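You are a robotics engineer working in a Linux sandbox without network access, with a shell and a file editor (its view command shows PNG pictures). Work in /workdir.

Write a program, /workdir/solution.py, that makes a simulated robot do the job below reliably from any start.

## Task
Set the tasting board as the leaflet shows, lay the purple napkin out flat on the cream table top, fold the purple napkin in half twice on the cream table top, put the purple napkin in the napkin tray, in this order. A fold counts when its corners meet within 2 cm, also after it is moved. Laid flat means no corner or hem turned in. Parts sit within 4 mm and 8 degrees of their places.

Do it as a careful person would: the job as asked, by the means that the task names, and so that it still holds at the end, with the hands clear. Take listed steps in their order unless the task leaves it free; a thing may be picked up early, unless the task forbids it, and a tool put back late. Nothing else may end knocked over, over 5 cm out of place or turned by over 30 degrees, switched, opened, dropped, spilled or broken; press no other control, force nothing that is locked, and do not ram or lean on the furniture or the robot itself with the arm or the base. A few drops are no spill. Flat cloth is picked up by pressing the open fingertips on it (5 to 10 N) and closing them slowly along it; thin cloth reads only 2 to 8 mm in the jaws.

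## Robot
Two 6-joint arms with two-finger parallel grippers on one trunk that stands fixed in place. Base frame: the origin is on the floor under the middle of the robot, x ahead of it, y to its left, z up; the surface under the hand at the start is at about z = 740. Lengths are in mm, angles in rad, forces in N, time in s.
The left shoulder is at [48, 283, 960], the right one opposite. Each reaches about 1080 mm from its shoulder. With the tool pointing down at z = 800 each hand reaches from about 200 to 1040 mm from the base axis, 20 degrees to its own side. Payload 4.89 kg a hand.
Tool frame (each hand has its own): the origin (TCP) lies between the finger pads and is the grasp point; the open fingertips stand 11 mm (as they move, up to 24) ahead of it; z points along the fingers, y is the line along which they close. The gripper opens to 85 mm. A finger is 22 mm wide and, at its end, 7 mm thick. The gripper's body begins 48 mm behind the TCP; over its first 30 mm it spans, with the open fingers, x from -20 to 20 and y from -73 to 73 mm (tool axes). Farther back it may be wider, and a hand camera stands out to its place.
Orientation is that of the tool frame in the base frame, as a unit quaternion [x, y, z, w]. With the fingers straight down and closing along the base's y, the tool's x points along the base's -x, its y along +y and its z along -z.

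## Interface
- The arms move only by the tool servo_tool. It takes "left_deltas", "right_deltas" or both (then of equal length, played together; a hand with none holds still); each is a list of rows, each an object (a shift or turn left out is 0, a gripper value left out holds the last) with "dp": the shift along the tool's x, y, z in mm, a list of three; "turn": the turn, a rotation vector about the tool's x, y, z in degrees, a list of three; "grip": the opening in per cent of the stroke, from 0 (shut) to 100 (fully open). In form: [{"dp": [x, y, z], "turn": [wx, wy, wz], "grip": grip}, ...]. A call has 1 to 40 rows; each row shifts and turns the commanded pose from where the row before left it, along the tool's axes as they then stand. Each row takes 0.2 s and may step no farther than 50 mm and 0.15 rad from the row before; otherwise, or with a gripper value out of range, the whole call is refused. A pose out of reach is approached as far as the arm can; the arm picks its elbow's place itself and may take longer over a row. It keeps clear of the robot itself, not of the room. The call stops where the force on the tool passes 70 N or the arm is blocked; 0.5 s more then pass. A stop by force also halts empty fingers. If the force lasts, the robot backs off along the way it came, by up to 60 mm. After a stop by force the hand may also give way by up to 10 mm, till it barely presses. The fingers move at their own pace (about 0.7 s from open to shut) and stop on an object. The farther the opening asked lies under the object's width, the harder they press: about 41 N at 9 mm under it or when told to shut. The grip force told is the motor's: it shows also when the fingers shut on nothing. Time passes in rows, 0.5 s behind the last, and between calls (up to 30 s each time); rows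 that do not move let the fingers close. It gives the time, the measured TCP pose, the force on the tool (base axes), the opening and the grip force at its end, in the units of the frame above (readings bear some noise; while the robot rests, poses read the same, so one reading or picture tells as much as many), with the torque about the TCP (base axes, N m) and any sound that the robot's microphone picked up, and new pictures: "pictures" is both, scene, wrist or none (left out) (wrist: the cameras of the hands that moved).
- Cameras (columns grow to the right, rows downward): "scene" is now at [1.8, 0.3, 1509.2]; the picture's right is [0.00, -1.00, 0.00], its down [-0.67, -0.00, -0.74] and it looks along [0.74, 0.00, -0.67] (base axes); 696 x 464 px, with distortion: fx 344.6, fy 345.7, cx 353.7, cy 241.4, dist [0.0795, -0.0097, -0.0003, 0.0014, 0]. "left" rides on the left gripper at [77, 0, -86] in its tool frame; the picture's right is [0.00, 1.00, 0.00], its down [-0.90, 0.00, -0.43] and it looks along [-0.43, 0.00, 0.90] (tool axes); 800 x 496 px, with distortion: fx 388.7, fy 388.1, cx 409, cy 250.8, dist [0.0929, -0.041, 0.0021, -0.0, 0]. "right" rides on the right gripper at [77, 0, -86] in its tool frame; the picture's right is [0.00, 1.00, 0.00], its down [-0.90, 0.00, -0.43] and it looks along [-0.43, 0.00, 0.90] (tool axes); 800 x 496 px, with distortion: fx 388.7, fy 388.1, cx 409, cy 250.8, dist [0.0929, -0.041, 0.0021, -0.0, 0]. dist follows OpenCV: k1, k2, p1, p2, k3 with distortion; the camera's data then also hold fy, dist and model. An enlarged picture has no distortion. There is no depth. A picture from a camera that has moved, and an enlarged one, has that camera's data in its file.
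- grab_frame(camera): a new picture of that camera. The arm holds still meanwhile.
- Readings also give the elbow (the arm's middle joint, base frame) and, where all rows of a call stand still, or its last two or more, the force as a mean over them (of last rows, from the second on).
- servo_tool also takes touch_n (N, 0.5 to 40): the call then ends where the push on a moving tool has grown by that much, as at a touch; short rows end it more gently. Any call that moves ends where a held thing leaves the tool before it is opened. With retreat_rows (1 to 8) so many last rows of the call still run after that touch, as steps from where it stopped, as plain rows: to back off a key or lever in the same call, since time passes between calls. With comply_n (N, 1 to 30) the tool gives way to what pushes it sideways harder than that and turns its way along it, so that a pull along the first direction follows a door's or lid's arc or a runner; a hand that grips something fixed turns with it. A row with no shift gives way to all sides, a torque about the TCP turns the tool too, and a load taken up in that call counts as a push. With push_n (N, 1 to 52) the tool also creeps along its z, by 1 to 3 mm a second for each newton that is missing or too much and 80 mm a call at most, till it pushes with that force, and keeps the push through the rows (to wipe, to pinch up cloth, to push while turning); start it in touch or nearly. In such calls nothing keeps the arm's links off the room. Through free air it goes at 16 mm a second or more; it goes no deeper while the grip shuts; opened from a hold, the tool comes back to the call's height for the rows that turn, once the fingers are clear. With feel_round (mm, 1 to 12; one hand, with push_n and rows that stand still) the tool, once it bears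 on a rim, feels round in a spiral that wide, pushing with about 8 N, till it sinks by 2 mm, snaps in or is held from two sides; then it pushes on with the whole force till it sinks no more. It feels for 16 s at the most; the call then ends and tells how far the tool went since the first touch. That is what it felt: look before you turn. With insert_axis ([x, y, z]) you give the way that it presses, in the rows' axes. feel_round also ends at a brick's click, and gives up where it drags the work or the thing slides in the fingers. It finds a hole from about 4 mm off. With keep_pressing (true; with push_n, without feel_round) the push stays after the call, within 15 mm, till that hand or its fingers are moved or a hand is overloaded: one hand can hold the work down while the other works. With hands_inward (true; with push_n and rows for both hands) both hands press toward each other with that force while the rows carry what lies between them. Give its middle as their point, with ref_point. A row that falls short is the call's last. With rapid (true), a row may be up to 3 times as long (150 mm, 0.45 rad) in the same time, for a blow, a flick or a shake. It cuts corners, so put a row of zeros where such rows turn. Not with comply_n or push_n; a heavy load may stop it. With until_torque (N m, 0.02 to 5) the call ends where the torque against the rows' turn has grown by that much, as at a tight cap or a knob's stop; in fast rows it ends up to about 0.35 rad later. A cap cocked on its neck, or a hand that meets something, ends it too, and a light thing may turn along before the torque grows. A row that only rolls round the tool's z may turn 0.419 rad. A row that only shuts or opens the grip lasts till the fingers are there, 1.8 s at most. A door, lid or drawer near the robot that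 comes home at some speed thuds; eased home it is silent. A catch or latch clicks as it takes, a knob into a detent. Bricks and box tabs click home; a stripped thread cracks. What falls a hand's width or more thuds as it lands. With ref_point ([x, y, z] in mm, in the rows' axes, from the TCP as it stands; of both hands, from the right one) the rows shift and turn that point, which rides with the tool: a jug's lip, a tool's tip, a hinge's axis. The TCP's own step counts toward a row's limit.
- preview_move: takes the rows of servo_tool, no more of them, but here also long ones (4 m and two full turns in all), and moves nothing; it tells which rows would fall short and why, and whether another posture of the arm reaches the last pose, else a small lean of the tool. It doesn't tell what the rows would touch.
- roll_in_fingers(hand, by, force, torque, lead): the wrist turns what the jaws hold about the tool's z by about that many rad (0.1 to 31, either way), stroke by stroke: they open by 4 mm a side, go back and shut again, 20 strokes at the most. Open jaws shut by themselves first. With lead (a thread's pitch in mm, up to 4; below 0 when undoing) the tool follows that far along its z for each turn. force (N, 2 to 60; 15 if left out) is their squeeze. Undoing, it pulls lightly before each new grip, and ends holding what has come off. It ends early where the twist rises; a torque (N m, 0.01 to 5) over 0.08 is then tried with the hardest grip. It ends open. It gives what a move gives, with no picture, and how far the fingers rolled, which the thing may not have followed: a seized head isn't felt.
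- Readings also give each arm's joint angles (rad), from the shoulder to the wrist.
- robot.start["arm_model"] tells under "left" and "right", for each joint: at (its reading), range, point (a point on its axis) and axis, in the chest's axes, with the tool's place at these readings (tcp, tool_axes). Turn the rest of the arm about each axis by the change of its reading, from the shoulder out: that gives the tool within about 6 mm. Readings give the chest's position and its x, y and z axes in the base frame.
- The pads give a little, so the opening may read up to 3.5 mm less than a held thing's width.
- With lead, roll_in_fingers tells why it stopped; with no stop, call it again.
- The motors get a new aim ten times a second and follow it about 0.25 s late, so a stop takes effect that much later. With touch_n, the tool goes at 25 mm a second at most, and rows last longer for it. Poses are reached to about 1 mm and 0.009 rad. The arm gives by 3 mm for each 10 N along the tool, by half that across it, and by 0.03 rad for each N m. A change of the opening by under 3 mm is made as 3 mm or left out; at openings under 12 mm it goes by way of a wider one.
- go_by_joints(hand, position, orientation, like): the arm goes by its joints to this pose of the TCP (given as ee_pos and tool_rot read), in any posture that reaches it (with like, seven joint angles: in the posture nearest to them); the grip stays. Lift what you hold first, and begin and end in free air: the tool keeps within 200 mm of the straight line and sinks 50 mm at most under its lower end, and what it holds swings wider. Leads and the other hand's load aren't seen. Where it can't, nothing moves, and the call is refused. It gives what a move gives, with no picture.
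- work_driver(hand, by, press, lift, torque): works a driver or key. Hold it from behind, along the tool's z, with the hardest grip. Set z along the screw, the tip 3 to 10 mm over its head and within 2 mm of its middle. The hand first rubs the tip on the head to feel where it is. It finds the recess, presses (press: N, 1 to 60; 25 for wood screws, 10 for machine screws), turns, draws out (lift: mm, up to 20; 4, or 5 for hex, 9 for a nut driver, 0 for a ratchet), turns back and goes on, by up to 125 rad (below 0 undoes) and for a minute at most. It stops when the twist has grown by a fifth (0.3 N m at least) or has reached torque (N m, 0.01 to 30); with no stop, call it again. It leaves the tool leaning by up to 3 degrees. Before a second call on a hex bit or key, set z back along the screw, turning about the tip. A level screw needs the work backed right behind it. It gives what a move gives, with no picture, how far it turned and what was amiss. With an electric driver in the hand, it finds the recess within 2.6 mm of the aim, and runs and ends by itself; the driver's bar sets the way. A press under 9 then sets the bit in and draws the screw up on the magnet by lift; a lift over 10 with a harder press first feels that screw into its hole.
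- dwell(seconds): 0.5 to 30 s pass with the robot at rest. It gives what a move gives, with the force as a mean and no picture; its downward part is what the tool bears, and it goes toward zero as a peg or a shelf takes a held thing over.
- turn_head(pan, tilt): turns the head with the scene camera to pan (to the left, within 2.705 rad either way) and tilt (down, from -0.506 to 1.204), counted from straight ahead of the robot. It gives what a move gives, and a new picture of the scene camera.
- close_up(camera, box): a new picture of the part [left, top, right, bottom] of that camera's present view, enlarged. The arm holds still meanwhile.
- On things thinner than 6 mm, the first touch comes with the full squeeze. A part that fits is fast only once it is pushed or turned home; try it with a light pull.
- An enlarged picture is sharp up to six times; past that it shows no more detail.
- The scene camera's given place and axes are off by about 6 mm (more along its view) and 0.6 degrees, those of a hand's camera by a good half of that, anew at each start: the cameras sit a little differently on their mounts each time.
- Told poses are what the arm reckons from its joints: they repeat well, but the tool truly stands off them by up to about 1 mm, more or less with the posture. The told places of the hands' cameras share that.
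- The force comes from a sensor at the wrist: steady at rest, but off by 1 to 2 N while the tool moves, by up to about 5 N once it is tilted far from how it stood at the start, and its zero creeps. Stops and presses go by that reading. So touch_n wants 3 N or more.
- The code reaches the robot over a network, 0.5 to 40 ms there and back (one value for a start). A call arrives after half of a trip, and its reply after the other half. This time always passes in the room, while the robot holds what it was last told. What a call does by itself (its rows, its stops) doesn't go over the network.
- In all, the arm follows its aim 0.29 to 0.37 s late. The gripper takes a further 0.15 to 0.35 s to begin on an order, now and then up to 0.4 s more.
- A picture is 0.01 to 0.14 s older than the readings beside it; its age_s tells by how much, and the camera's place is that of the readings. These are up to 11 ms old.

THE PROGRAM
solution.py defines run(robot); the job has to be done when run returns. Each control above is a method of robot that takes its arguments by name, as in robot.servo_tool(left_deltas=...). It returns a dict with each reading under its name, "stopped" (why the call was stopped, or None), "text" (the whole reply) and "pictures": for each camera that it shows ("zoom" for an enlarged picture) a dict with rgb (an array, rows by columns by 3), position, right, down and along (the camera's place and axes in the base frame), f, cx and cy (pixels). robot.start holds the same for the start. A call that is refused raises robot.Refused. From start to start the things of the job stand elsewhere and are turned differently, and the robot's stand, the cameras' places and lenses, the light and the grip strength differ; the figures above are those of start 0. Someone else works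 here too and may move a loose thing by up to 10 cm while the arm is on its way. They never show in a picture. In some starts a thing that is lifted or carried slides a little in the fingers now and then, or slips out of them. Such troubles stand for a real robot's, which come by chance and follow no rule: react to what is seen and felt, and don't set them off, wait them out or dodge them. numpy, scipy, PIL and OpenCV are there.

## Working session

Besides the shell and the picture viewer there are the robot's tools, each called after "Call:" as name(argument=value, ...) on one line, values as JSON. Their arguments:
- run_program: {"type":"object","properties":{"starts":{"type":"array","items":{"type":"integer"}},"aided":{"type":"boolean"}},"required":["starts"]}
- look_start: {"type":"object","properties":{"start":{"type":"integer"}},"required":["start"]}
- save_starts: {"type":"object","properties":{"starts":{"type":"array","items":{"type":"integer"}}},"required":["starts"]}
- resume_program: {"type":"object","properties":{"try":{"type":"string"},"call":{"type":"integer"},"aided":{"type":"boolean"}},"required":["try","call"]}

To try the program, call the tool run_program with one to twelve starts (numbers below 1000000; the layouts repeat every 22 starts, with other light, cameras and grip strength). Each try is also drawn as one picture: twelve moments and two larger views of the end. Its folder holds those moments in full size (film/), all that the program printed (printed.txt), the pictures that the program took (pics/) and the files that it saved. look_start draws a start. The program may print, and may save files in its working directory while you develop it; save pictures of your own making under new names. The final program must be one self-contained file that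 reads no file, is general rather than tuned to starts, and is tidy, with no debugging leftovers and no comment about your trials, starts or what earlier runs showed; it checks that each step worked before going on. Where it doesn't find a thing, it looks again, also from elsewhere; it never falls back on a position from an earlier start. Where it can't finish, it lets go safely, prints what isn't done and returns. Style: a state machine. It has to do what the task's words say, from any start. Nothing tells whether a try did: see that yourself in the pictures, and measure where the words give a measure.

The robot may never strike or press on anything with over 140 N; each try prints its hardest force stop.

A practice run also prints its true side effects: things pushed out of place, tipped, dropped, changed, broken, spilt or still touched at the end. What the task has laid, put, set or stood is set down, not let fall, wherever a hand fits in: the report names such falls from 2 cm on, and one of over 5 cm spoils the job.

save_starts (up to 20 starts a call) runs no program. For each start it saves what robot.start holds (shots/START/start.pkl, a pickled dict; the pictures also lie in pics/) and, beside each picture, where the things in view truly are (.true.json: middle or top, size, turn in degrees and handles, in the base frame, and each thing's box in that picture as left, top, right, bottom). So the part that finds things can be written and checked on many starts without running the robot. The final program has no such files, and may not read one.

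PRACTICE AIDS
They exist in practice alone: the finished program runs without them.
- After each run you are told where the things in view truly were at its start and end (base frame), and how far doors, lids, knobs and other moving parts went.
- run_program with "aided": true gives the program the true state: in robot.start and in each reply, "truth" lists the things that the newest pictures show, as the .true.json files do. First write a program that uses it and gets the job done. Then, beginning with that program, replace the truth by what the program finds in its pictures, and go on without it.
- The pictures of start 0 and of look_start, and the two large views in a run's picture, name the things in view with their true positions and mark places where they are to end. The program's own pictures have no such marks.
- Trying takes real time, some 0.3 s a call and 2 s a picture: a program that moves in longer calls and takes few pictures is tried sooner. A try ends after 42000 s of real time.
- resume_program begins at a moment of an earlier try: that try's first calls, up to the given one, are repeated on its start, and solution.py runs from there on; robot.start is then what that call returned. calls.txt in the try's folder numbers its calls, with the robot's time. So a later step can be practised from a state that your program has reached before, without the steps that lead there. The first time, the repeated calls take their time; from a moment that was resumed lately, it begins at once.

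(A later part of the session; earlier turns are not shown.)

```bash
cd /workdir/runs; for s in 0 24 47 271 221 168 94; do echo == $s; grep -h "^strip\|^SIGN" 023_start$s/log.txt | tr '\n' ' ' | sed 's/SIGN/\n/g; s/strip//g' | cut -c1-140 | head -9; echo; done; for s in 221 70 94 31 142 168; do grep -h "^boardscore\|^board " 023_start$s/log.txt | tail -3 | tr '\n' ' ' | cut -c1-200; echo; done
```

```text
== 0
 [ 0.1 -0.6] 0.73  [ 0.9 -0.1] 0.83 
 stand -0.2 way [ 7.4 -7.6] sunk 10.3 off [-0.   0.1]  [-1.   0.2] 0.79  [-2.1  0. ] 0.41 
 stand 0.0 way [ 8.8 -7.9] sunk 0.0 off [ 0.4 -0.1]  [-0.8  0.2] 0.81  [-2.2 -0.1] 0.39 
 stand 0.2 way [ 8.8 -8.1] sunk 0.0 off [-0.6  0. ]  [-0.8  0.2] 0.79  [-2.2  0.2] 0.39 
 stand 0.1 way [ 8.2 -7.6] sunk -0.2 off [0.7 0.1]  [-1.   0.1] 0.77  [-2.7 -0.1] 0.39 
 stand 0.0 way [ 9.5 -8. ] sunk -0.1 off [-0.3  0.1]  [-1.   0.2] 0.77  [-1.9 -0.1] 0.41 
 stand 0.0 way [ 8.8 -6.4] sunk -0.1 off [0.2 0.1]  [-0.9  0.2] 0.81  [-2.5  0.1] 0.39 
 stand 0.1 way [ 8.9 -8.1] sunk 0.2 off [ 0.9 -0. ]  [-0.9  0.2] 0.81  [-2.   0.2] 0.39 
 stand 0.0 way [ 7.6 -7.3] sunk -0.2 off [0.5 0.2]  [-1.   0.1] 0.79  [-2.4 -0.1] 0.39 

== 24
 [ 0.7 -1.4] 0.79  [-1.3  0.3] 0.57 
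 stand -0.2 way [10.  6.] sunk 0.3 off [0.4 0.1]  [ 1.  -1.5] 0.79  [-1.1 -0.1] 0.48 
 stand -0.3 way [10.   5.5] sunk 0.1 off [-0.  -0.1]  [-0.2 -1.2] 0.81  [0.6 0.6] 0.83 
 stand -0.5 way [7.3 5.8] sunk 10.1 off [-0.5  0.2]  [1. 0.] 0.6  [-1.4  0.4] 0.48 
 stand -0.1 way [10.1  7.3] sunk 0.1 off [0.3 0.9]  [0.1 0.1] 0.79  [-2.   0.5] 0.43 
 stand -0.5 way [8.9 7.6] sunk -0.2 off [0.2 0.4]  [ 1.2 -0.2] 0.77  [-1.   0.5] 0.48 
 stand -0.4 way [10.7  7.2] sunk -0.1 off [ 0.4 -0. ]  [ 0.  -0.2] 0.81  [-1.1  0.4] 0.46 
 stand -0.2 way [8.3 6.2] sunk 0.9 off [-0.2  0.2]  [ 0.  -0.2] 0.79  [-1.4  0.4] 0.46 
 stand -0.3 way [8.9 6.3] sunk 0.1 off [ 0.3 -0.3]  [ 0.1 -0.1] 0.81  [-1.5  0.7] 0.43 

== 47
 [ 1.1 -1.8] 0.79  [-0.1  0.4] 0.83 
 stand -0.4 way [6.7 6.6] sunk 0.6 off [-0.4  0.2]  [ 1.2 -1.9] 0.77  [0.7 0.1] 0.74 
 stand -0.1 way [6.5 7.1] sunk 10.4 off [0.1 0.3]  [ 0.9 -0.5] 0.79  [-2.  -0.4] 0.33 
 stand 0.0 way [8.7 8.8] sunk -0.0 off [ 0.3 -0.1]  [ 0.9 -0.7] 0.79  [-1.4 -0.3] 0.33 
 stand -0.1 way [8.7 8.2] sunk 0.0 off [-0.6 -0.3]  [ 0.9 -0.9] 0.65  [-2.  -0.4] 0.33 
 stand -0.1 way [9.1 8.9] sunk 0.0 off [-0.5 -0.2]  [-0.3 -1.1] 0.79  [-2.2 -0.4] 0.33 
 stand 0.0 way [7. 8.] sunk 0.2 off [-0.5  0.9]  [ 1.  -0.8] 0.77  [-1.6 -0.3] 0.33 
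 stand 0.0 way [9.  6.8] sunk -0.0 off [0.1 0.4]  [ 1.1 -0.7] 0.77  [-1.9 -0.3] 0.33 
 stand 0.0 way [8.3 9.7] sunk 0.2 off [-0.1  0.1]  [ 1.2 -0.5] 0.73  [-1.5 -0.3] 0.33 

== 271
 [ 0.7 -1.6] 0.73  [0.4 0.2] 0.83 
 stand -0.1 way [7.7 5.5] sunk -0.1 off [0.4 0.2]  [ 0.5 -2. ] 0.6  [0.1 0.1] 0.83 
 stand -0.3 way [7.8 5.9] sunk 0.1 off [-0.1  0. ]  [ 0.3 -1.7] 0.77  [-2.4  0.5] 0.41 
 stand -0.1 way [10.8  5.3] sunk 0.0 off [0.1 0.1]  [ 0.3 -1.7] 0.62  [-2.8  0.4] 0.41 
 stand -0.2 way [9.5 5. ] sunk -0.2 off [-0.2  0. ]  [ 0.5 -2. ] 0.58  [0.3 0.1] 0.83 
 stand -0.2 way [7.8 4.6] sunk 9.8 off [-0.   0.3]  [ 0.7 -0.3] 0.69  [-1.8  0.4] 0.41 
 stand -0.4 way [10.1  6.8] sunk -0.1 off [0.1 0.1]  [ 0.8 -0.5] 0.75  [-2.1  0.1] 0.41 
 stand -0.5 way [10.2  7.2] sunk -0.1 off [ 0.1 -0.3]  [-0.6 -0.5] 0.81  [-2.5  0.3] 0.41 
 stand -0.4 way [9.7 6.5] sunk 0.1 off [-0.1  0.1]  [ 0.6 -0.3] 0.75  [-2.   0.6] 0.41 

== 221
 [-0.2  0.9] 0.56  [-0.3 -1.2] 0.61 
 stand -0.3 way [-6.4 10.7] sunk 0.9 off [0.1 0.1]  [-0.7  1.1] 0.6  [-0.3 -2.1] 0.54 
 stand -0.1 way [-6.6 11.1] sunk 10.1 off [ 0.4 -0.1]  [-0.4  0.3] 0.48  [-1.5 -0.4] 0.43 
 stand 0.7 way [-5.1  9.7] sunk 10.1 off [0.2 0.1]  [-0.7  0.5] 0.54  [ 1.7 -2.4] 0.45 
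 stand -0.6 way [-8.1 11.1] sunk 0.1 off [ 0.6 -0. ]  [-0.3  0.5] 0.58  [-0.4 -1.9] 0.65 
 stand -0.5 way [-6.4 10.8] sunk 10.2 off [ 0.  -0.1]  [-0.7 -0.7] 0.6  [1.2 0.1] 0.76 
 stand -0.1 way [-8.6  7.9] sunk 0.1 off [-0.2 -0.1]  [-0.9 -0.7] 0.6  [1.7 0.3] 0.5 
 stand -0.3 way [-8.7  7.6] sunk 0.0 off [-0.2  0.1]  [-1.1 -0.8] 0.58  [-1.1  1. ] 0.43 
 stand 0.0 way [-5.5  6.6] sunk 10.1 off [-0.4  0.4] 

== 168
 [ 0.6 -1.3] 0.81  [-0.9  1.3] 0.54 
 stand -0.2 way [9.  4.3] sunk 0.7 off [-0.1  0.1]  [ 0.5 -1.3] 0.77  [-0.4  1.1] 0.54 
 stand -0.3 way [8.9 4.9] sunk 10.1 off [0.1 0.3]  [-0.3 -0. ] 0.81  [0.6 1. ] 0.46 
 stand 0.1 way [6.5 6.2] sunk 10.1 off [ 0.4 -0.7]  [ 0.3 -0.2] 0.79  [-0.8  0.8] 0.59 
 stand 0.5 way [8.5 6.5] sunk 0.5 off [-0.4  0.6]  [ 0.4 -0.4] 0.81  [-0.5  0.4] 0.52 
 stand 0.5 way [8.6 6.5] sunk 10.1 off [ 0.  -0.3]  [-0.1  0.2] 0.75  [0.8 0.3] 0.67 
 stand 0.6 way [6.5 7.3] sunk 10.1 off [-0.7 -0.4] 

== 94
 [1.3 1.1] 0.75  [-0.4 -1.9] 0.57 
 stand 0.1 way [-5.5 10.8] sunk 9.8 off [ 0.5 -0. ]  [0.6 0.2] 0.73  [-0.1 -1.7] 0.48 
 stand -0.3 way [-7.2  9.4] sunk 10.1 off [-0.1  0.1]  [1.2 0.3] 0.77  [-0.8 -1.3] 0.65 
 stand 6.4 way [-5.5  9.5] sunk 9.8 off [0.  0.4]  [ 0.9 -1.7] 0.71  [0.1 0.7] 0.46 
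 stand 23.8 way [-6.4  5. ] sunk 10.0 off [ 0.5 -0.2] 

boardscore 0.38250056 boardscore 0.3850621 boardscore 0.41798508 

boardscore 0.3853607 boardscore 0.39694354 boardscore 0.3823887 

boardscore 0.44597137 boardscore 0.39266297 boardscore 0.36724597 

boardscore 0.3227784 boardscore 0.33685732 boardscore 0.34365383 

boardscore 0.38385493 boardscore 0.38618013 boardscore 0.34862205 

boardscore 0.3904427 boardscore 0.36650324 boardscore 0.39402476 
```

```bash
cd /workdir/runs; grep -v "pictures $\|^cup\|^sign\|^tray\|^holder" 023_start191/log.txt | sed -n '20,50p' | cut -c1-190; echo; grep -v "pictures $\|^cup\|^sign\|^tray\|^holder" 023_start41/log.txt | sed -n '24,50p' | cut -c1-190
```

```text
 #21 close_up scene
 #22 close_up scene
margins (np.float64(0.452062800507953), np.float64(0.2861613745114526))
leaflet (['red', 'green', 'blue', 'yellow'], ['red', 'green', 'blue', 'yellow'])
STATE next_on_board
STATE clear_place
STATE fetch_board
carry None 84.0 [1044.2   36.9   64.6] [ 642. -400.   90.]
STATE slide_board
slide (Hold(hand='right', web=-141.0, tilt=-30), array([1044.2,   36.9,   64.6]), array([904.2,  56.9,  74.6]))
 #23 t38.0 w103 r[953.1, -99.2, 889.2] F[-0.2, 0.0, -0.4] w85.3 g0 
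board Fit(pose=array([1043.9,   36.5,   64.6]), support=np.float64(0.8184019370460048), count=np.int64(413))
 #25 t40.5 w114 r[987.7, -92.3, 805.1] F[-1.6, 0.3, -0.7] w50.4 g0 
 #26 t42.2 w117 r[987.6, -93.6, 779.2] F[-1.6, 0.5, -0.6] w50.4 g0 touch_n 
 #27 t44.2 w122 r[987.6, -93.5, 779.2] F[-3.2, 0.4, -0.3] w16.9 g41 
 #28 t46.8 w130 r[871.2, -80.1, 779.2] F[1.0, 0.2, -0.8] w17.9 g41 
 #29 t48.2 w134 r[871.3, -80.5, 780.1] F[-0.9, 1.0, -0.9] w50.4 g0 
 #30 t49.2 w136 r[871.3, -80.7, 804.9] F[-0.9, 0.4, -0.9] w50.4 g0 
 #31 t51.6 w141 r[783.2, 57.8, 933.6] F[0.5, 0.0, -0.2] w85.3 g0 
board Fit(pose=array([919.1,  53. ,  70.1]), support=np.float64(0.9029345372460497), count=np.int64(443))
STATE survey
 #33 t56.1 w151 r[558.9, -469.3, 1023.2] F[0.2, -0.1, 0.5] w85.3 g0 
 #34 t57.9 w155 l[660.2, 469.7, 1054.0] F[0.0, -0.1, 0.1] w85.3 g0 
 #36 t60.5 w162 l[780.0, 401.2, 1054.3] F[0.1, 0.2, 0.3] w85.3 g0 
 #38 t63.7 w169 l[801.3, 170.3, 1054.9] F[0.4, -0.1, 0.5] w85.3 g0 
 #40 t66.3 w175 l[669.9, 89.2, 1054.1] F[-0.8, -0.3, 0.3] w85.3 g0 
mount left [-0.2  2.3 -1.3]
 #42 t70.3 w185 l[558.6, 469.0, 1023.8] F[-0.3, -0.4, 0.3] w85.3 g0 
 #43 t72.0 w187 r[659.7, -470.4, 1053.1] F[-0.6, 0.3, -0.1] w85.3 g0 
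 #45 t74.6 w194 r[780.1, -399.8, 1053.7] F[-0.5, -0.3, 0.2] w85.3 g0 
 #47 t77.6 w200 r[800.6, -170.3, 1053.3] F[-0.2, 0.0, 0.0] w85.3 g0 

STATE next_on_board
STATE clear_place
 #23 t35.5 w93 r[687.2, -475.3, 893.8] F[-0.2, 0.1, 0.4] w85.3 g0 
 #25 t37.8 w99 r[689.3, -476.5, 805.8] F[-0.1, 0.1, 0.0] w66.4 g0 
 #26 t39.7 w102 r[689.7, -476.7, 776.2] F[-0.1, -0.1, 0.3] w66.4 g0 touch_n 
 #27 t41.1 w106 r[689.7, -476.7, 776.4] F[-0.3, -0.1, 0.2] w46.7 g18 
 #28 t42.2 w109 r[689.6, -476.6, 787.7] F[-0.2, -0.1, -0.6] w46.7 g19 
 #29 t43.6 w115 r[631.5, -475.8, 787.7] F[-0.1, 0.3, -0.2] w46.7 g18 
 #30 t44.5 w118 r[631.7, -475.8, 787.7] F[-0.1, 0.3, -0.5] w46.7 g19 
 #31 t46.6 w123 r[632.5, -476.4, 776.4] F[-0.2, 0.1, 1.1] w46.7 g18 touch_n stopped in row 7 (right hand): the force on the tool changed by as muc
 #32 t47.9 w126 r[632.5, -476.3, 776.3] F[-0.2, 0.0, 0.6] w62.4 g0 
 #33 t49.2 w128 r[632.5, -476.5, 811.7] F[-0.2, 0.1, 0.1] w62.9 g0 
STATE clear_place
STATE fetch_board
carry None 84.0 [1008.7   85.    79.3] [ 742. -508.   90.]
STATE slide_board
slide (Hold(hand='left', web=0.0, tilt=-30), array([1008.7,   85. ,   79.3]), array([928.7,  25. ,  79.3]))
 #34 t52.4 w136 r[559.8, -469.5, 1023.8] F[0.2, 0.3, 0.1] w62.9 g0 
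 #35 t57.2 w145 l[978.7, 85.3, 892.8] F[1.0, -1.3, -0.3] w85.3 g0 
board Fit(pose=array([1014.1,   86.9,   76.7]), support=np.float64(0.29446640316205536), count=np.int64(506))
STATE survey
 #37 t62.4 w156 l[661.2, 471.1, 1054.9] F[0.3, -0.1, 0.4] w85.3 g0 
 #39 t66.1 w163 l[779.7, 400.2, 1054.6] F[-0.2, -0.1, 0.5] w85.3 g0 
 #41 t70.1 w172 l[800.2, 169.3, 1053.8] F[0.2, 0.5, 0.1] w85.3 g0 
 #43 t72.8 w178 l[670.3, 89.7, 1053.4] F[0.2, 0.1, 0.0] w85.3 g0 
mount left [ 5.9  0.1 -5.6]
 #45 t76.9 w188 l[562.0, 471.1, 1022.7] F[0.0, -0.4, 0.0] w85.3 g0 
```

```bash
cd /workdir; ls; wc -l src/*.py dev/*.py; cat dev/build.sh
```

```text
__pycache__
dev
pics
runs
shots
solution.py
src
start0
   111 src/a_head.py
   177 src/b_see.py
   184 src/c_find.py
   120 src/c_look.py
   184 src/d_arm.py
    56 src/e_plan.py
   497 src/f_job.py
   356 src/g_cloth.py
    42 src/z_run.py
    43 dev/base0.py
    78 dev/base1.py
    60 dev/cl1.py
    81 dev/cl2.py
    36 dev/cl3.py
    90 dev/cl4.py
    84 dev/cl5.py
    99 dev/cl6.py
   126 dev/cl7.py
   138 dev/cl8.py
   145 dev/cl9.py
    23 dev/colstat.py
    51 dev/dbg.py
     4 dev/ed.py
    22 dev/geo.py
    24 dev/layouts.py
    44 dev/mock.py
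    33 dev/room.py
    33 dev/runs.py
    12 dev/sheet.py
     4 dev/sub.py
    32 dev/t_close.py
    21 dev/t_cloth.py
    28 dev/t_find.py
    21 dev/t_fing.py
    14 dev/t_fing2.py
    16 dev/t_heap.py
    18 dev/t_hem.py
    13 dev/t_mask.py
    38 dev/t_mount.py
    16 dev/t_room.py
    20 dev/t_survey.py
    47 dev/x1.py
    57 dev/x2.py
    82 dev/x3.py
    21 dev/x4.py
     5 dev/x5.py
    55 dev/xc.py
  3461 total
#!/bin/bash
# build.sh [experiment files...] ; no argument: the final program
cd /workdir
if [ $# -eq 0 ]; then cat src/*.py | grep -v '#DBG' > solution.py; else cat src/*.py dev/dbg.py "$@" > solution.py; fi
python3 -m py_compile solution.py && wc -l solution.py
```

```bash
cd /workdir; cat src/a_head.py src/b_see.py
```

```text
"""Set the tasting board, then spread, fold and stow the purple napkin.

Lengths are in mm and angles in degrees. A flat pose is (x, y, yaw) in the base frame.
"""
from collections import Counter, namedtuple
from itertools import combinations, permutations, product

import cv2
import numpy as np
from scipy.spatial.transform import Rotation

HANDS = ("left", "right")
SIDE = {"left": 1, "right": -1}
COLOURS = ("green", "blue", "yellow", "red")
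AHEAD, LEFT = np.array([1.0, 0.0]), np.array([0.0, 1.0])

TABLE = 740.0
TABLE_SIZE = (580.0, 1340.0)
BOARD_SIZE, BOARD_TOP, SEAT_DEPTH = (300.0, 90.0), TABLE + 22, 10.0
SEATS = (-112.5, -37.5, 37.5, 112.5)      # along the board, from the left with its slots at the back
WELL_LINE, SLOT_LINE = -12.0, 33.4        # across the board
SLOT_SIZE = (42.0, 6.0)
HOLDER_SIZE, HOLDER_FLOOR = (240.0, 50.0), TABLE + 8
SIGN_SIZE, SIGN_HEIGHT = (40.0, 5.0), 60.0
CUP_RADIUS, CUP_HEIGHT = 24.0, 38.0
TRAY_SIZE, TRAY_FLOOR, TRAY_TOP = (210.0, 210.0), TABLE + 5, TABLE + 20
NAPKIN = 290.0

STEPS = SET, SPREAD, FOLD, STOW = ("set the tasting board", "lay the napkin flat", "fold the napkin twice",
                                   "put the napkin in the tray")


class Stuck(Exception):
    """A step cannot be done."""


# ------------------------------------------------------------------ plane geometry

def length(v):
    return np.linalg.norm(v, axis=-1)


def unit(v):
    return np.asarray(v, float) / (length(v)[..., None] + 1e-9)


def heading(v):
    v = np.asarray(v, float)
    return np.degrees(np.arctan2(v[..., 1], v[..., 0]))


def along(angle):
    return np.stack([np.cos(np.radians(angle)), np.sin(np.radians(angle))], -1)


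def wrap(angle, period=360):
    return (angle + period / 2) % period - period / 2


def nearest(angle, wish, period=180):
    """The equivalent of the angle that lies nearest to the wished one."""
    return wish + wrap(angle - wish, period)


def turned(points, angle):
    """Points (2-D or 3-D) turned about the vertical."""
    out = np.array(points, float)
    c, s = along(angle)
    out[..., :2] = out[..., :2] @ np.array([[c, s], [-s, c]])
    return out


def placed(points, pose):
    """Points of a thing's own frame in the base frame."""
    out = turned(points, pose[2])
    out[..., :2] += pose[:2]
    return out


def local(points, pose):
    return turned(np.asarray(points, float)[..., :2] - pose[:2], -pose[2])


def raised(points, z):
    points = np.asarray(points, float)[..., :2]
    return np.concatenate([points, np.broadcast_to(z, points.shape[:-1])[..., None]], -1)


def rectangle(size, centre=(0, 0)):
    return np.array([[1, 1], [-1, 1], [-1, -1], [1, -1]]) * np.array(size) / 2 + centre


def circle(radius, centre=(0, 0)):
    return radius * along(np.arange(0, 360, 15)) + centre


def prism(outline, low, high):
    return np.vstack([raised(outline, low), raised(outline, high)])


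def traced(outline, step):
    """Evenly spaced points along a closed outline."""
    ends = np.roll(outline, -1, 0)
    return np.vstack([np.linspace(a, b, int(length(b - a) / step) + 1, endpoint=False)
                      for a, b in zip(outline, ends)])


def gap(points, pose, size):
    """Distance of points from a rectangle; negative inside it."""
    over = np.abs(local(points, pose)) - np.array(size) / 2
    return length(np.maximum(over, 0)) + np.minimum(over.max(-1), 0)


# ------------------------------------------------------------------ seeing

HUES = {"purple": (28, 75, 0.2), "blue": (100, 150, 0.35), "green": (-158, -108, 0.24),
        "yellow": (-97, -72, 0.45), "wood": (-68, -41, 0.25), "brown": (-44, -14, 0.18),
        "red": (-22, 8, 0.55)}            # hue from, hue to, least saturation
CELL = 4.0
GRID = np.stack(np.meshgrid(np.arange(500, 1200, CELL), np.arange(-860, 860, CELL), indexing="ij"), -1)
Fit = namedtuple("Fit", "pose support count")


class View:
    """A picture with its camera. Colours are taken relative to the cream table top."""

    def __init__(self, picture, shift=0.0):
        self.origin = np.array(picture["position"], float) + shift
        self.axes = np.array([picture["right"], picture["down"], picture["along"]], float)
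        self.focal = np.array([picture["f"], picture.get("fy", picture["f"])], float)
        self.middle = np.array([picture["cx"], picture["cy"]], float)
        self.lens = np.array(picture.get("dist", np.zeros(5)), float)
        raw = np.asarray(picture["rgb"], np.float32)
        self.rgb = cv2.GaussianBlur(raw / self.cream(raw), (0, 0), 0.7)
        red, green, blue = cv2.split(np.log(self.rgb + 0.02))
        self.hue = np.degrees(np.arctan2(blue - green, red - green))
        self.saturation = np.hypot(blue - green, red - green)
        self.light, self.peak = self.rgb.min(2), self.rgb.max(2)
        self.hidden = self.robot_parts()

    def robot_parts(self):
        """Mask of what is dark grey and reaches into the picture from its border."""
        grey = np.uint8((self.peak < 0.42) & (self.saturation < 0.24))
        _, labels = cv2.connectedComponents(cv2.morphologyEx(grey, cv2.MORPH_OPEN, np.ones((7, 7))))
        border = np.r_[labels[0], labels[-1], labels[:, 0], labels[:, -1]]
        parts = cv2.dilate(np.uint8(np.isin(labels, border[border > 0])), np.ones((9, 9)))
        return parts | cv2.dilate(parts, np.ones((31, 31))) & (self.saturation < 0.4) & (self.peak < 0.72) & (self.hue > 70)

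    @staticmethod
    def cream(raw):
        pixels = raw[::3, ::3].reshape(-1, 3) + 1
        red, green, blue = pixels.T
        pale = pixels[(green > 90) & (abs(red / green - 1.1) < 0.14) & (abs(blue / green - 0.86) < 0.14)]
        if len(pale) < 200:
            return np.float32([210, 195, 165])
        low, high = np.percentile(pale[:, 1], [40, 80])
        return np.median(pale[(pale[:, 1] >= low) & (pale[:, 1] <= high)], 0)

    def pixels(self, points):
        seen = (np.asarray(points, float) - self.origin) @ self.axes.T
        x, y = (np.clip(seen[..., i] / np.maximum(seen[..., 2], 1), -1.7, 1.7) for i in (0, 1))
        k1, k2, p1, p2, k3 = self.lens
        r2 = np.minimum(x * x + y * y, 3)
        gain = 1 + k1 * r2 + k2 * r2 ** 2 + k3 * r2 ** 3
        return self.middle + self.focal * np.stack([x * gain + 2 * p1 * x * y + p2 * (r2 + 2 * x * x),
                                                    y * gain + 2 * p2 * x * y + p1 * (r2 + 2 * y * y)], -1)

    def rays(self, pixels):
        bent = (np.asarray(pixels, float).reshape(-1, 1, 2) - self.middle) / self.focal
        return unit(raised(cv2.undistortPoints(bent, np.eye(3), self.lens).reshape(-1, 2), 1.0) @ self.axes)

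    def points(self, pixels, z):
        """Where the rays through these pixels reach the height z."""
        rays = self.rays(pixels)
        return self.origin + rays * ((z - self.origin[2]) / rays[:, 2])[:, None]

    @staticmethod
    def read(image, pixels, outside=0.0):
        """Values of an image at a 2-D array of pixel places."""
        return cv2.remap(np.float32(image), np.float32(pixels), None, cv2.INTER_LINEAR, borderValue=outside)

    def visible(self, pixels):
        return self.read(self.hidden, pixels, 1.0) < 0.01

    def hide(self, points):
        """Leave the outline of these 3-D points out of all later searches."""
        hull = cv2.convexHull(np.int32(self.pixels(points)))
        cv2.fillConvexPoly(self.hidden, hull, 1)
        cv2.polylines(self.hidden, [hull], True, 1, 7)

    def mask(self, name):
        if name == "cream":
            return (self.saturation < 0.17) & (self.light > 0.55)
        low, high, least = HUES[name]
        found = (self.hue > low) & (self.hue < high) & (self.saturation > least)
        if name == "red":
            return found & ((self.peak > 0.5) | (self.saturation > 1))
        if name == "blue":
            return found & (self.light < 0.5)
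        return found & (self.peak < 0.62) if name == "brown" else found


def evidence(views, name, points, miss=-1):
    """For a 2-D array of 3-D points: 1 where the views show the colour, miss where not, 0 unseen."""
    votes = seen = 0.0
    for view in views:
        pixels = view.pixels(points)
        visible = view.visible(pixels)
        votes = votes + visible * (miss + (1 - miss) * view.read(view.mask(name), pixels))
        seen = seen + visible
    return np.float32(votes / np.maximum(seen, 1))


def best_match(chart, size, yaws, margin=16):
    """Score and pose of the rectangle that the chart's evidence fills best and exceeds least."""
    half = int(length(np.array(size)) / 2 + margin) // int(CELL) + 1
    cells = CELL * np.moveaxis(np.mgrid[-half:half + 1, -half:half + 1], 0, -1)
    matches = []
    for yaw in yaws:
        away = gap(cells, np.array([0, 0, yaw]), size)
        inside, around = away < 0, (away > 4) & (away < 4 + margin)
        kernel = np.float32(inside / inside.sum() - 0.5 * around / around.sum())
        score = cv2.filter2D(chart, -1, kernel, borderType=cv2.BORDER_CONSTANT)
        matches.append((score.max(), np.r_[GRID.reshape(-1, 2)[score.argmax()], yaw]))
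    return max(matches, key=lambda match: match[0])


def edge_offsets(view, points, tangents, span):
    """Search across an outline for the step from dark inside to light outside.

    Gives the outline's normals in the picture, the offsets of the steps in pixels, the pixels
    per mm, which points are in view and which of them have a step.
    """
    pixels = view.pixels(points)
    normals = unit(view.pixels(points + tangents) - pixels)[:, ::-1] * [1, -1]
    scale = view.focal[0] / np.maximum((points - view.origin) @ view.axes[2], 1)
    far = int(min(span * scale.max(), 40)) + 4
    steps = np.arange(-far, far + 0.1, 0.5)
    lines = pixels[:, None] + steps[:, None] * normals[:, None]
    profile = view.read(view.light, lines)
    rise = (profile[:, 4:] - profile[:, :-4]) * view.visible(lines[:, 2:-2])
    steps = steps[2:-2]
    near = np.exp(-0.5 * (steps / (span * scale[:, None] + 1)) ** 2)
    rows, best = np.arange(len(points)), np.clip((rise * near).argmax(1), 1, len(steps) - 2)
    before, peak, after = (rise[rows, best + i] for i in (-1, 0, 1))
    offsets = steps[best] + np.clip(0.25 * (after - before) / np.maximum(2 * peak - before - after, 1e-6), -1, 1)
    visible = view.visible(pixels[None])[0]
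    return normals, offsets, scale, visible, visible & (peak > 0.035)


def silhouette(view, shape, step):
    """Points and tangents along the edges that bound a convex 3-D shape in a view."""
    seen = (shape - view.origin) @ view.axes.T
    hull = shape[cv2.convexHull(np.float32(1000 * seen[:, :2] / np.maximum(seen[:, 2:], 1)),
                                returnPoints=False).ravel()]
    points, tangents = [], []
    for a, b in zip(hull, np.roll(hull, -1, 0)):
        count = int(length(b - a) / step) + 1
        points.append(a + (b - a) * (np.arange(count)[:, None] + 0.5) / count)
        tangents.append(np.tile(unit(b - a), (count, 1)))
    return np.vstack(points), np.vstack(tangents)


def fit(views, shapes, pose, spans=(12, 8, 4, 2, 1.5), free=(1, 1, 0, 1), step=4.0):
    """Move a thing, made of convex shapes darker than their surround, onto its edges in the views.

    free tells which of x, y, z and yaw may change; a change of z comes back as a fourth value.
    """
    state, free = np.array([pose[0], pose[1], 0, pose[2]], float), np.array(free, bool)
    support = count = 0
    for span in spans:
        slopes, misses, count = [], [], 0
        for view in views:
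            parts = [silhouette(view, placed(shape, state[[0, 1, 3]]) + [0, 0, state[2]], step) for shape in shapes]
            points, tangents = (np.vstack(part) for part in zip(*parts))
            normals, offsets, scale, visible, found = edge_offsets(view, points, tangents, span)
            swing = np.radians(1) * raised(turned(points[:, :2] - state[:2], 90), 0)
            moves = [view.pixels(points + move) - view.pixels(points) for move in (*np.eye(3), swing)]
            slopes.append(((np.stack(moves, 1) * normals[:, None]).sum(-1) / scale[:, None])[found])
            misses.append((offsets / scale)[found])
            count += visible.sum()
        slopes, misses, change = np.vstack(slopes)[:, free], np.concatenate(misses), np.zeros(free.sum())
        for tolerance in np.geomspace(span, span / 4, 6):
            weighted = slopes.T / (1 + ((misses - slopes @ change) / tolerance) ** 2) ** 2
            change = np.linalg.solve(weighted @ slopes + 0.3 * np.eye(len(change)), weighted @ misses)
        state[free] += change
        support = (abs(misses - slopes @ change) < (1.2 if len(views) == 1 else 3.5)).sum() / max(count, 1)
    return Fit(state[[0, 1, 3, 2]] if free[2] else state[[0, 1, 3]], support, count)
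```

```bash
cd /workdir; cat src/c_find.py
```

```text
# ------------------------------------------------------------------ finding the rigid things

BOARD_SHAPES = [prism(rectangle(BOARD_SIZE), TABLE, BOARD_TOP),
                *(raised(circle(22.5, (u, WELL_LINE)), BOARD_TOP) for u in SEATS),
                *(raised(rectangle(SLOT_SIZE, (u, SLOT_LINE)), BOARD_TOP) for u in SEATS)]
HOLDER_SHAPE = prism(rectangle(HOLDER_SIZE), TABLE, HOLDER_FLOOR)
TRAY_SHAPE = prism(rectangle(TRAY_SIZE), TABLE, TRAY_TOP)
FINGERTIP = {"near": -67.2, "far": -87.7, "depth": 97.6}      # from the hand camera, in tool axes


def cup_rim(foot):
    return raised(circle(CUP_RADIUS), foot + CUP_HEIGHT)


def cup_shape(foot=TABLE):
    return np.vstack([raised(circle(19), foot), cup_rim(foot)])


def sign_shape(foot):
    return prism(rectangle(SIGN_SIZE), foot + 8, foot + SIGN_HEIGHT)


def mount_error(views, rotation, opening):
    """How far a hand camera sits off its told place, in tool axes, from where it sees the open fingers.

    rotation is the tool's orientation at the last view.
    """
    light = cv2.resize(np.max([view.light for view in views], 0), None, fx=3, fy=3, interpolation=cv2.INTER_CUBIC)
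    _, labels = cv2.connectedComponents(cv2.morphologyEx(np.uint8(light < 0.6), cv2.MORPH_OPEN, np.ones((9, 9))))
    fingers = np.uint8(np.isin(labels, labels[-1][labels[-1] > 0]))
    rows, columns = np.nonzero(cv2.morphologyEx(fingers, cv2.MORPH_GRADIENT, np.ones((3, 3))))
    rays = rotation.inv().apply(views[-1].rays((np.c_[columns, rows] - 1) / 3))
    rays = rays[rays[:, 0] > -1.02 * rays[:, 2]]
    slopes, sums = [], []
    for side in (1, -1):
        x, y, z = rays[side * rays[:, 1] > 0].T
        if len(x) < 200:
            return None
        top, tip, flank = (np.median(v[v < np.percentile(v, 0.5) + 0.005]) for v in (-x / z, side * y / z, -side * y / x))
        slopes += [[1, 0, top], [0, side, -tip], [flank, side, 0]]
        sums += [FINGERTIP["near"] + top * FINGERTIP["depth"], opening / 2 - tip * FINGERTIP["depth"],
                 opening / 2 + flank * FINGERTIP["far"]]
    error = np.linalg.lstsq(np.array(slopes), np.array(sums), rcond=None)[0]
    sound = abs(np.array(slopes) @ error - sums).max() < 1.0 and length(error) < 14
    return error if sound else None


def find_table(views):
    """Pose of the table top, with its long side across."""
    chart = evidence(views, "cream", raised(GRID, TABLE))
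    xs, ys = GRID[:, 0, 0], GRID[0, :, 1]
    front = xs[np.argmax(np.cumsum(0.3 - chart[:50, abs(ys) < 400].mean(1)))] + CELL / 2
    band = chart[(xs > front + 8) & (xs < front + 300)].mean(0)
    half = int(TABLE_SIZE[1] / 2 / CELL)
    ends = np.r_[[-1] * 4, [1] * 4, np.zeros(2 * half - 7), [1] * 4, [-1] * 4]
    return np.array([front + TABLE_SIZE[0] / 2, ys[np.correlate(band, ends, "same").argmax()], 0])


def table_chart(views, name, z, table, miss=-1):
    return evidence(views, name, raised(GRID, z), miss) * (gap(GRID, table - [18, 0, 0], TABLE_SIZE) < -8)


def fit_board(views, pose, spans=(12, 8, 4, 2, 1.5)):
    found = fit(views, BOARD_SHAPES, pose, spans)
    log('board',found) #DBG
    return found.pose if found.support > 0.4 and found.count > 80 else None


def find_board(views, table):
    score, pose = best_match(table_chart(views, "wood", BOARD_TOP - 8, table), BOARD_SIZE, range(0, 180, 4))
    log('boardscore',score) #DBG
    if score < 0.6:
        return None
    pose = fit(views, BOARD_SHAPES[:1], pose).pose
    return fit_board(views, max((fit(views, BOARD_SHAPES, pose + [0, 0, turn], (4, 2)) for turn in (0, 180)),
                                key=lambda found: found.support).pose, (4, 2, 1.5))


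def find_tray(views, table):
    score, pose = best_match(table_chart(views, "brown", TRAY_TOP - 8, table), TRAY_SIZE, range(0, 90, 4))
    log('trayscore',score) #DBG
    return fit(views, [TRAY_SHAPE], pose).pose if score > 0.5 else None


def fit_holder(views, pose):
    found = fit(views, [HOLDER_SHAPE], pose)
    log('holder',found) #DBG
    return found.pose if found.support > 0.35 and found.count > 30 else None


def find_holder(views, table, board):
    chart = table_chart(views, "wood", HOLDER_FLOOR, table)
    for colour in COLOURS:
        chart[table_chart(views, colour, HOLDER_FLOOR, table) > -0.5] = 0
    if board is not None:
        chart[gap(GRID, board, BOARD_SIZE) < 14] = 0
    score, pose = best_match(chart, HOLDER_SIZE, range(-180, 0, 3))
    return fit_holder(views, pose) if score > 0.4 else None


def sign_score(views, colour, pose, foot, shifts):
    """How well the views show a sign standing at the pose, for each shift along its face."""
    u = np.arange(-30, 30.1, 2)
    places = placed(np.outer(np.add.outer(shifts, u), AHEAD), pose)
    chart = evidence(views, colour, np.stack([raised(places, foot + z) for z in (22, 28, 34, 57, 58.5)]))
    weights = np.where(abs(u) < 19, 1 / 19, np.where(abs(u) > 23, -0.5 / 8, 0))
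    return np.minimum(*(part.mean(0).reshape(len(shifts), -1) @ weights for part in (chart[:3], chart[3:])))


def find_sign(views, colour, holder):
    """Pose of the sign of this colour as it stands in the holder."""
    shifts = np.arange(-110, 111, 2.0)
    score = sign_score(views, colour, holder, HOLDER_FLOOR, shifts)
    log('signscore',colour,score.max()) #DBG
    if score.max() < 0.1:
        return None
    pose = np.r_[placed(shifts[score.argmax()] * AHEAD, holder), holder[2]]
    pose = fit(views, [sign_shape(HOLDER_FLOOR)], pose, (4, 2, 1.5), (1, 1, 0, 0), 2).pose
    return np.r_[placed(local(pose, holder) * AHEAD, holder), holder[2]]


def strip_end(view, end, outward, width):
    """Where a dark strip on the board's top really ends, near the expected middle of its end."""
    shape = raised(rectangle((10, width), (-5, 0)), BOARD_TOP)
    found = fit([view], [shape], np.r_[end, heading(outward)], (3, 2, 1.2, 1), (1, 1, 0, 0), 0.7)
    log('strip',found.pose[:2]-end,found.support) #DBG
    return found.pose[:2] if found.support > 0.3 and length(found.pose[:2] - end) < 4.5 else end


def fit_cup(views, place, foot=TABLE, spans=(8, 4, 2, 1.5)):
    found = fit(views, [cup_rim(foot)], np.r_[place, 0], spans, (1, 1, 0, 0))
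    log('cup',found) #DBG
    return found.pose[:2] if found.support > 0.3 and found.count > 10 else None


def find_cup(views, colour, table, taken=()):
    """Place of the cup of this colour, found by its rim; taken are the places of other cups."""
    chart = table_chart(views, colour, TABLE + CUP_HEIGHT, table, 0)
    for place in taken:
        chart[length(GRID - place) < 28] = 0
    radius = CELL * length(np.moveaxis(np.mgrid[-10:11, -10:11], 0, -1))
    rim, around = abs(radius - CUP_RADIUS + 2) < 3, abs(radius - CUP_RADIUS - 10) < 4
    score = cv2.filter2D(chart, -1, np.float32(rim / rim.sum() - 0.5 * around / around.sum()))
    log('cupscore',colour,score.max()) #DBG
    return fit_cup(views, GRID.reshape(-1, 2)[score.argmax()]) if score.max() > 0.15 else None


# ------------------------------------------------------------------ reading the leaflet

def find_plan(view):
    """Corners (clockwise from top left) of the leaflet's drawing of the board from above."""
    paper = cv2.morphologyEx(np.uint8(view.mask("cream")), cv2.MORPH_CLOSE, np.ones((2, 2)))
    ink = cv2.morphologyEx(1 - paper, cv2.MORPH_OPEN, np.ones((5, 5)))
    plans = []
    for contour in cv2.findContours(ink, cv2.RETR_LIST, cv2.CHAIN_APPROX_NONE)[0]:
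        x, y, width, height = cv2.boundingRect(contour)
        area, inner = cv2.contourArea(contour), np.s_[y:y + height, x:x + width]
        if (width > 40 and 2.3 < width / height < 6 and area > 0.85 * np.prod(cv2.minAreaRect(contour)[1])
                and view.mask("yellow")[inner].mean() > 0.01 and paper[inner].mean() < 0.35):
            points = contour[:, 0]
            plans.append((area, points[[np.argmax(points @ way) for way in ((-1, -1), (1, -1), (1, 1), (-1, 1))]]))
    return max(plans, key=lambda plan: plan[0])[1] if plans else None


def read_plan(view, corners):
    """The colours of the signs and of the cups, in the order of SEATS."""
    tints = [view.saturation * part for part in np.moveaxis(along(view.hue), -1, 0)]
    inks = along(np.array([np.mean(HUES[colour][:2]) for colour in COLOURS]))
    bar = np.stack(np.meshgrid(np.arange(-16, 17, 2), np.arange(-1.5, 2)), -1).reshape(-1, 2)
    ring = np.vstack([circle(radius) for radius in (21.5, 22.5, 23.5)])

    def order(patch, line, way):
        to_picture = cv2.getPerspectiveTransform(np.float32(way * rectangle(BOARD_SIZE)[[1, 0, 3, 2]]), np.float32(corners))
        pixels = cv2.perspectiveTransform(np.float32([patch + (seat, line) for seat in SEATS]), to_picture)
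        fits = np.stack([view.read(tint, pixels).mean(1) for tint in tints], 1) @ inks.T
        second, best = sorted((fits[range(len(SEATS)), choice].sum(), choice) for choice in permutations(range(len(SEATS))))[-2:]
        return best[0] - second[0], [COLOURS[i] for i in best[1]]

    way = max((1, -1), key=lambda way: order(bar, SLOT_LINE, way)[0])
    margins, orders = zip(order(bar, SLOT_LINE, way), order(ring, WELL_LINE, way))
    log("margins", margins) #DBG
    return orders if min(margins) > 0.1 else None
```

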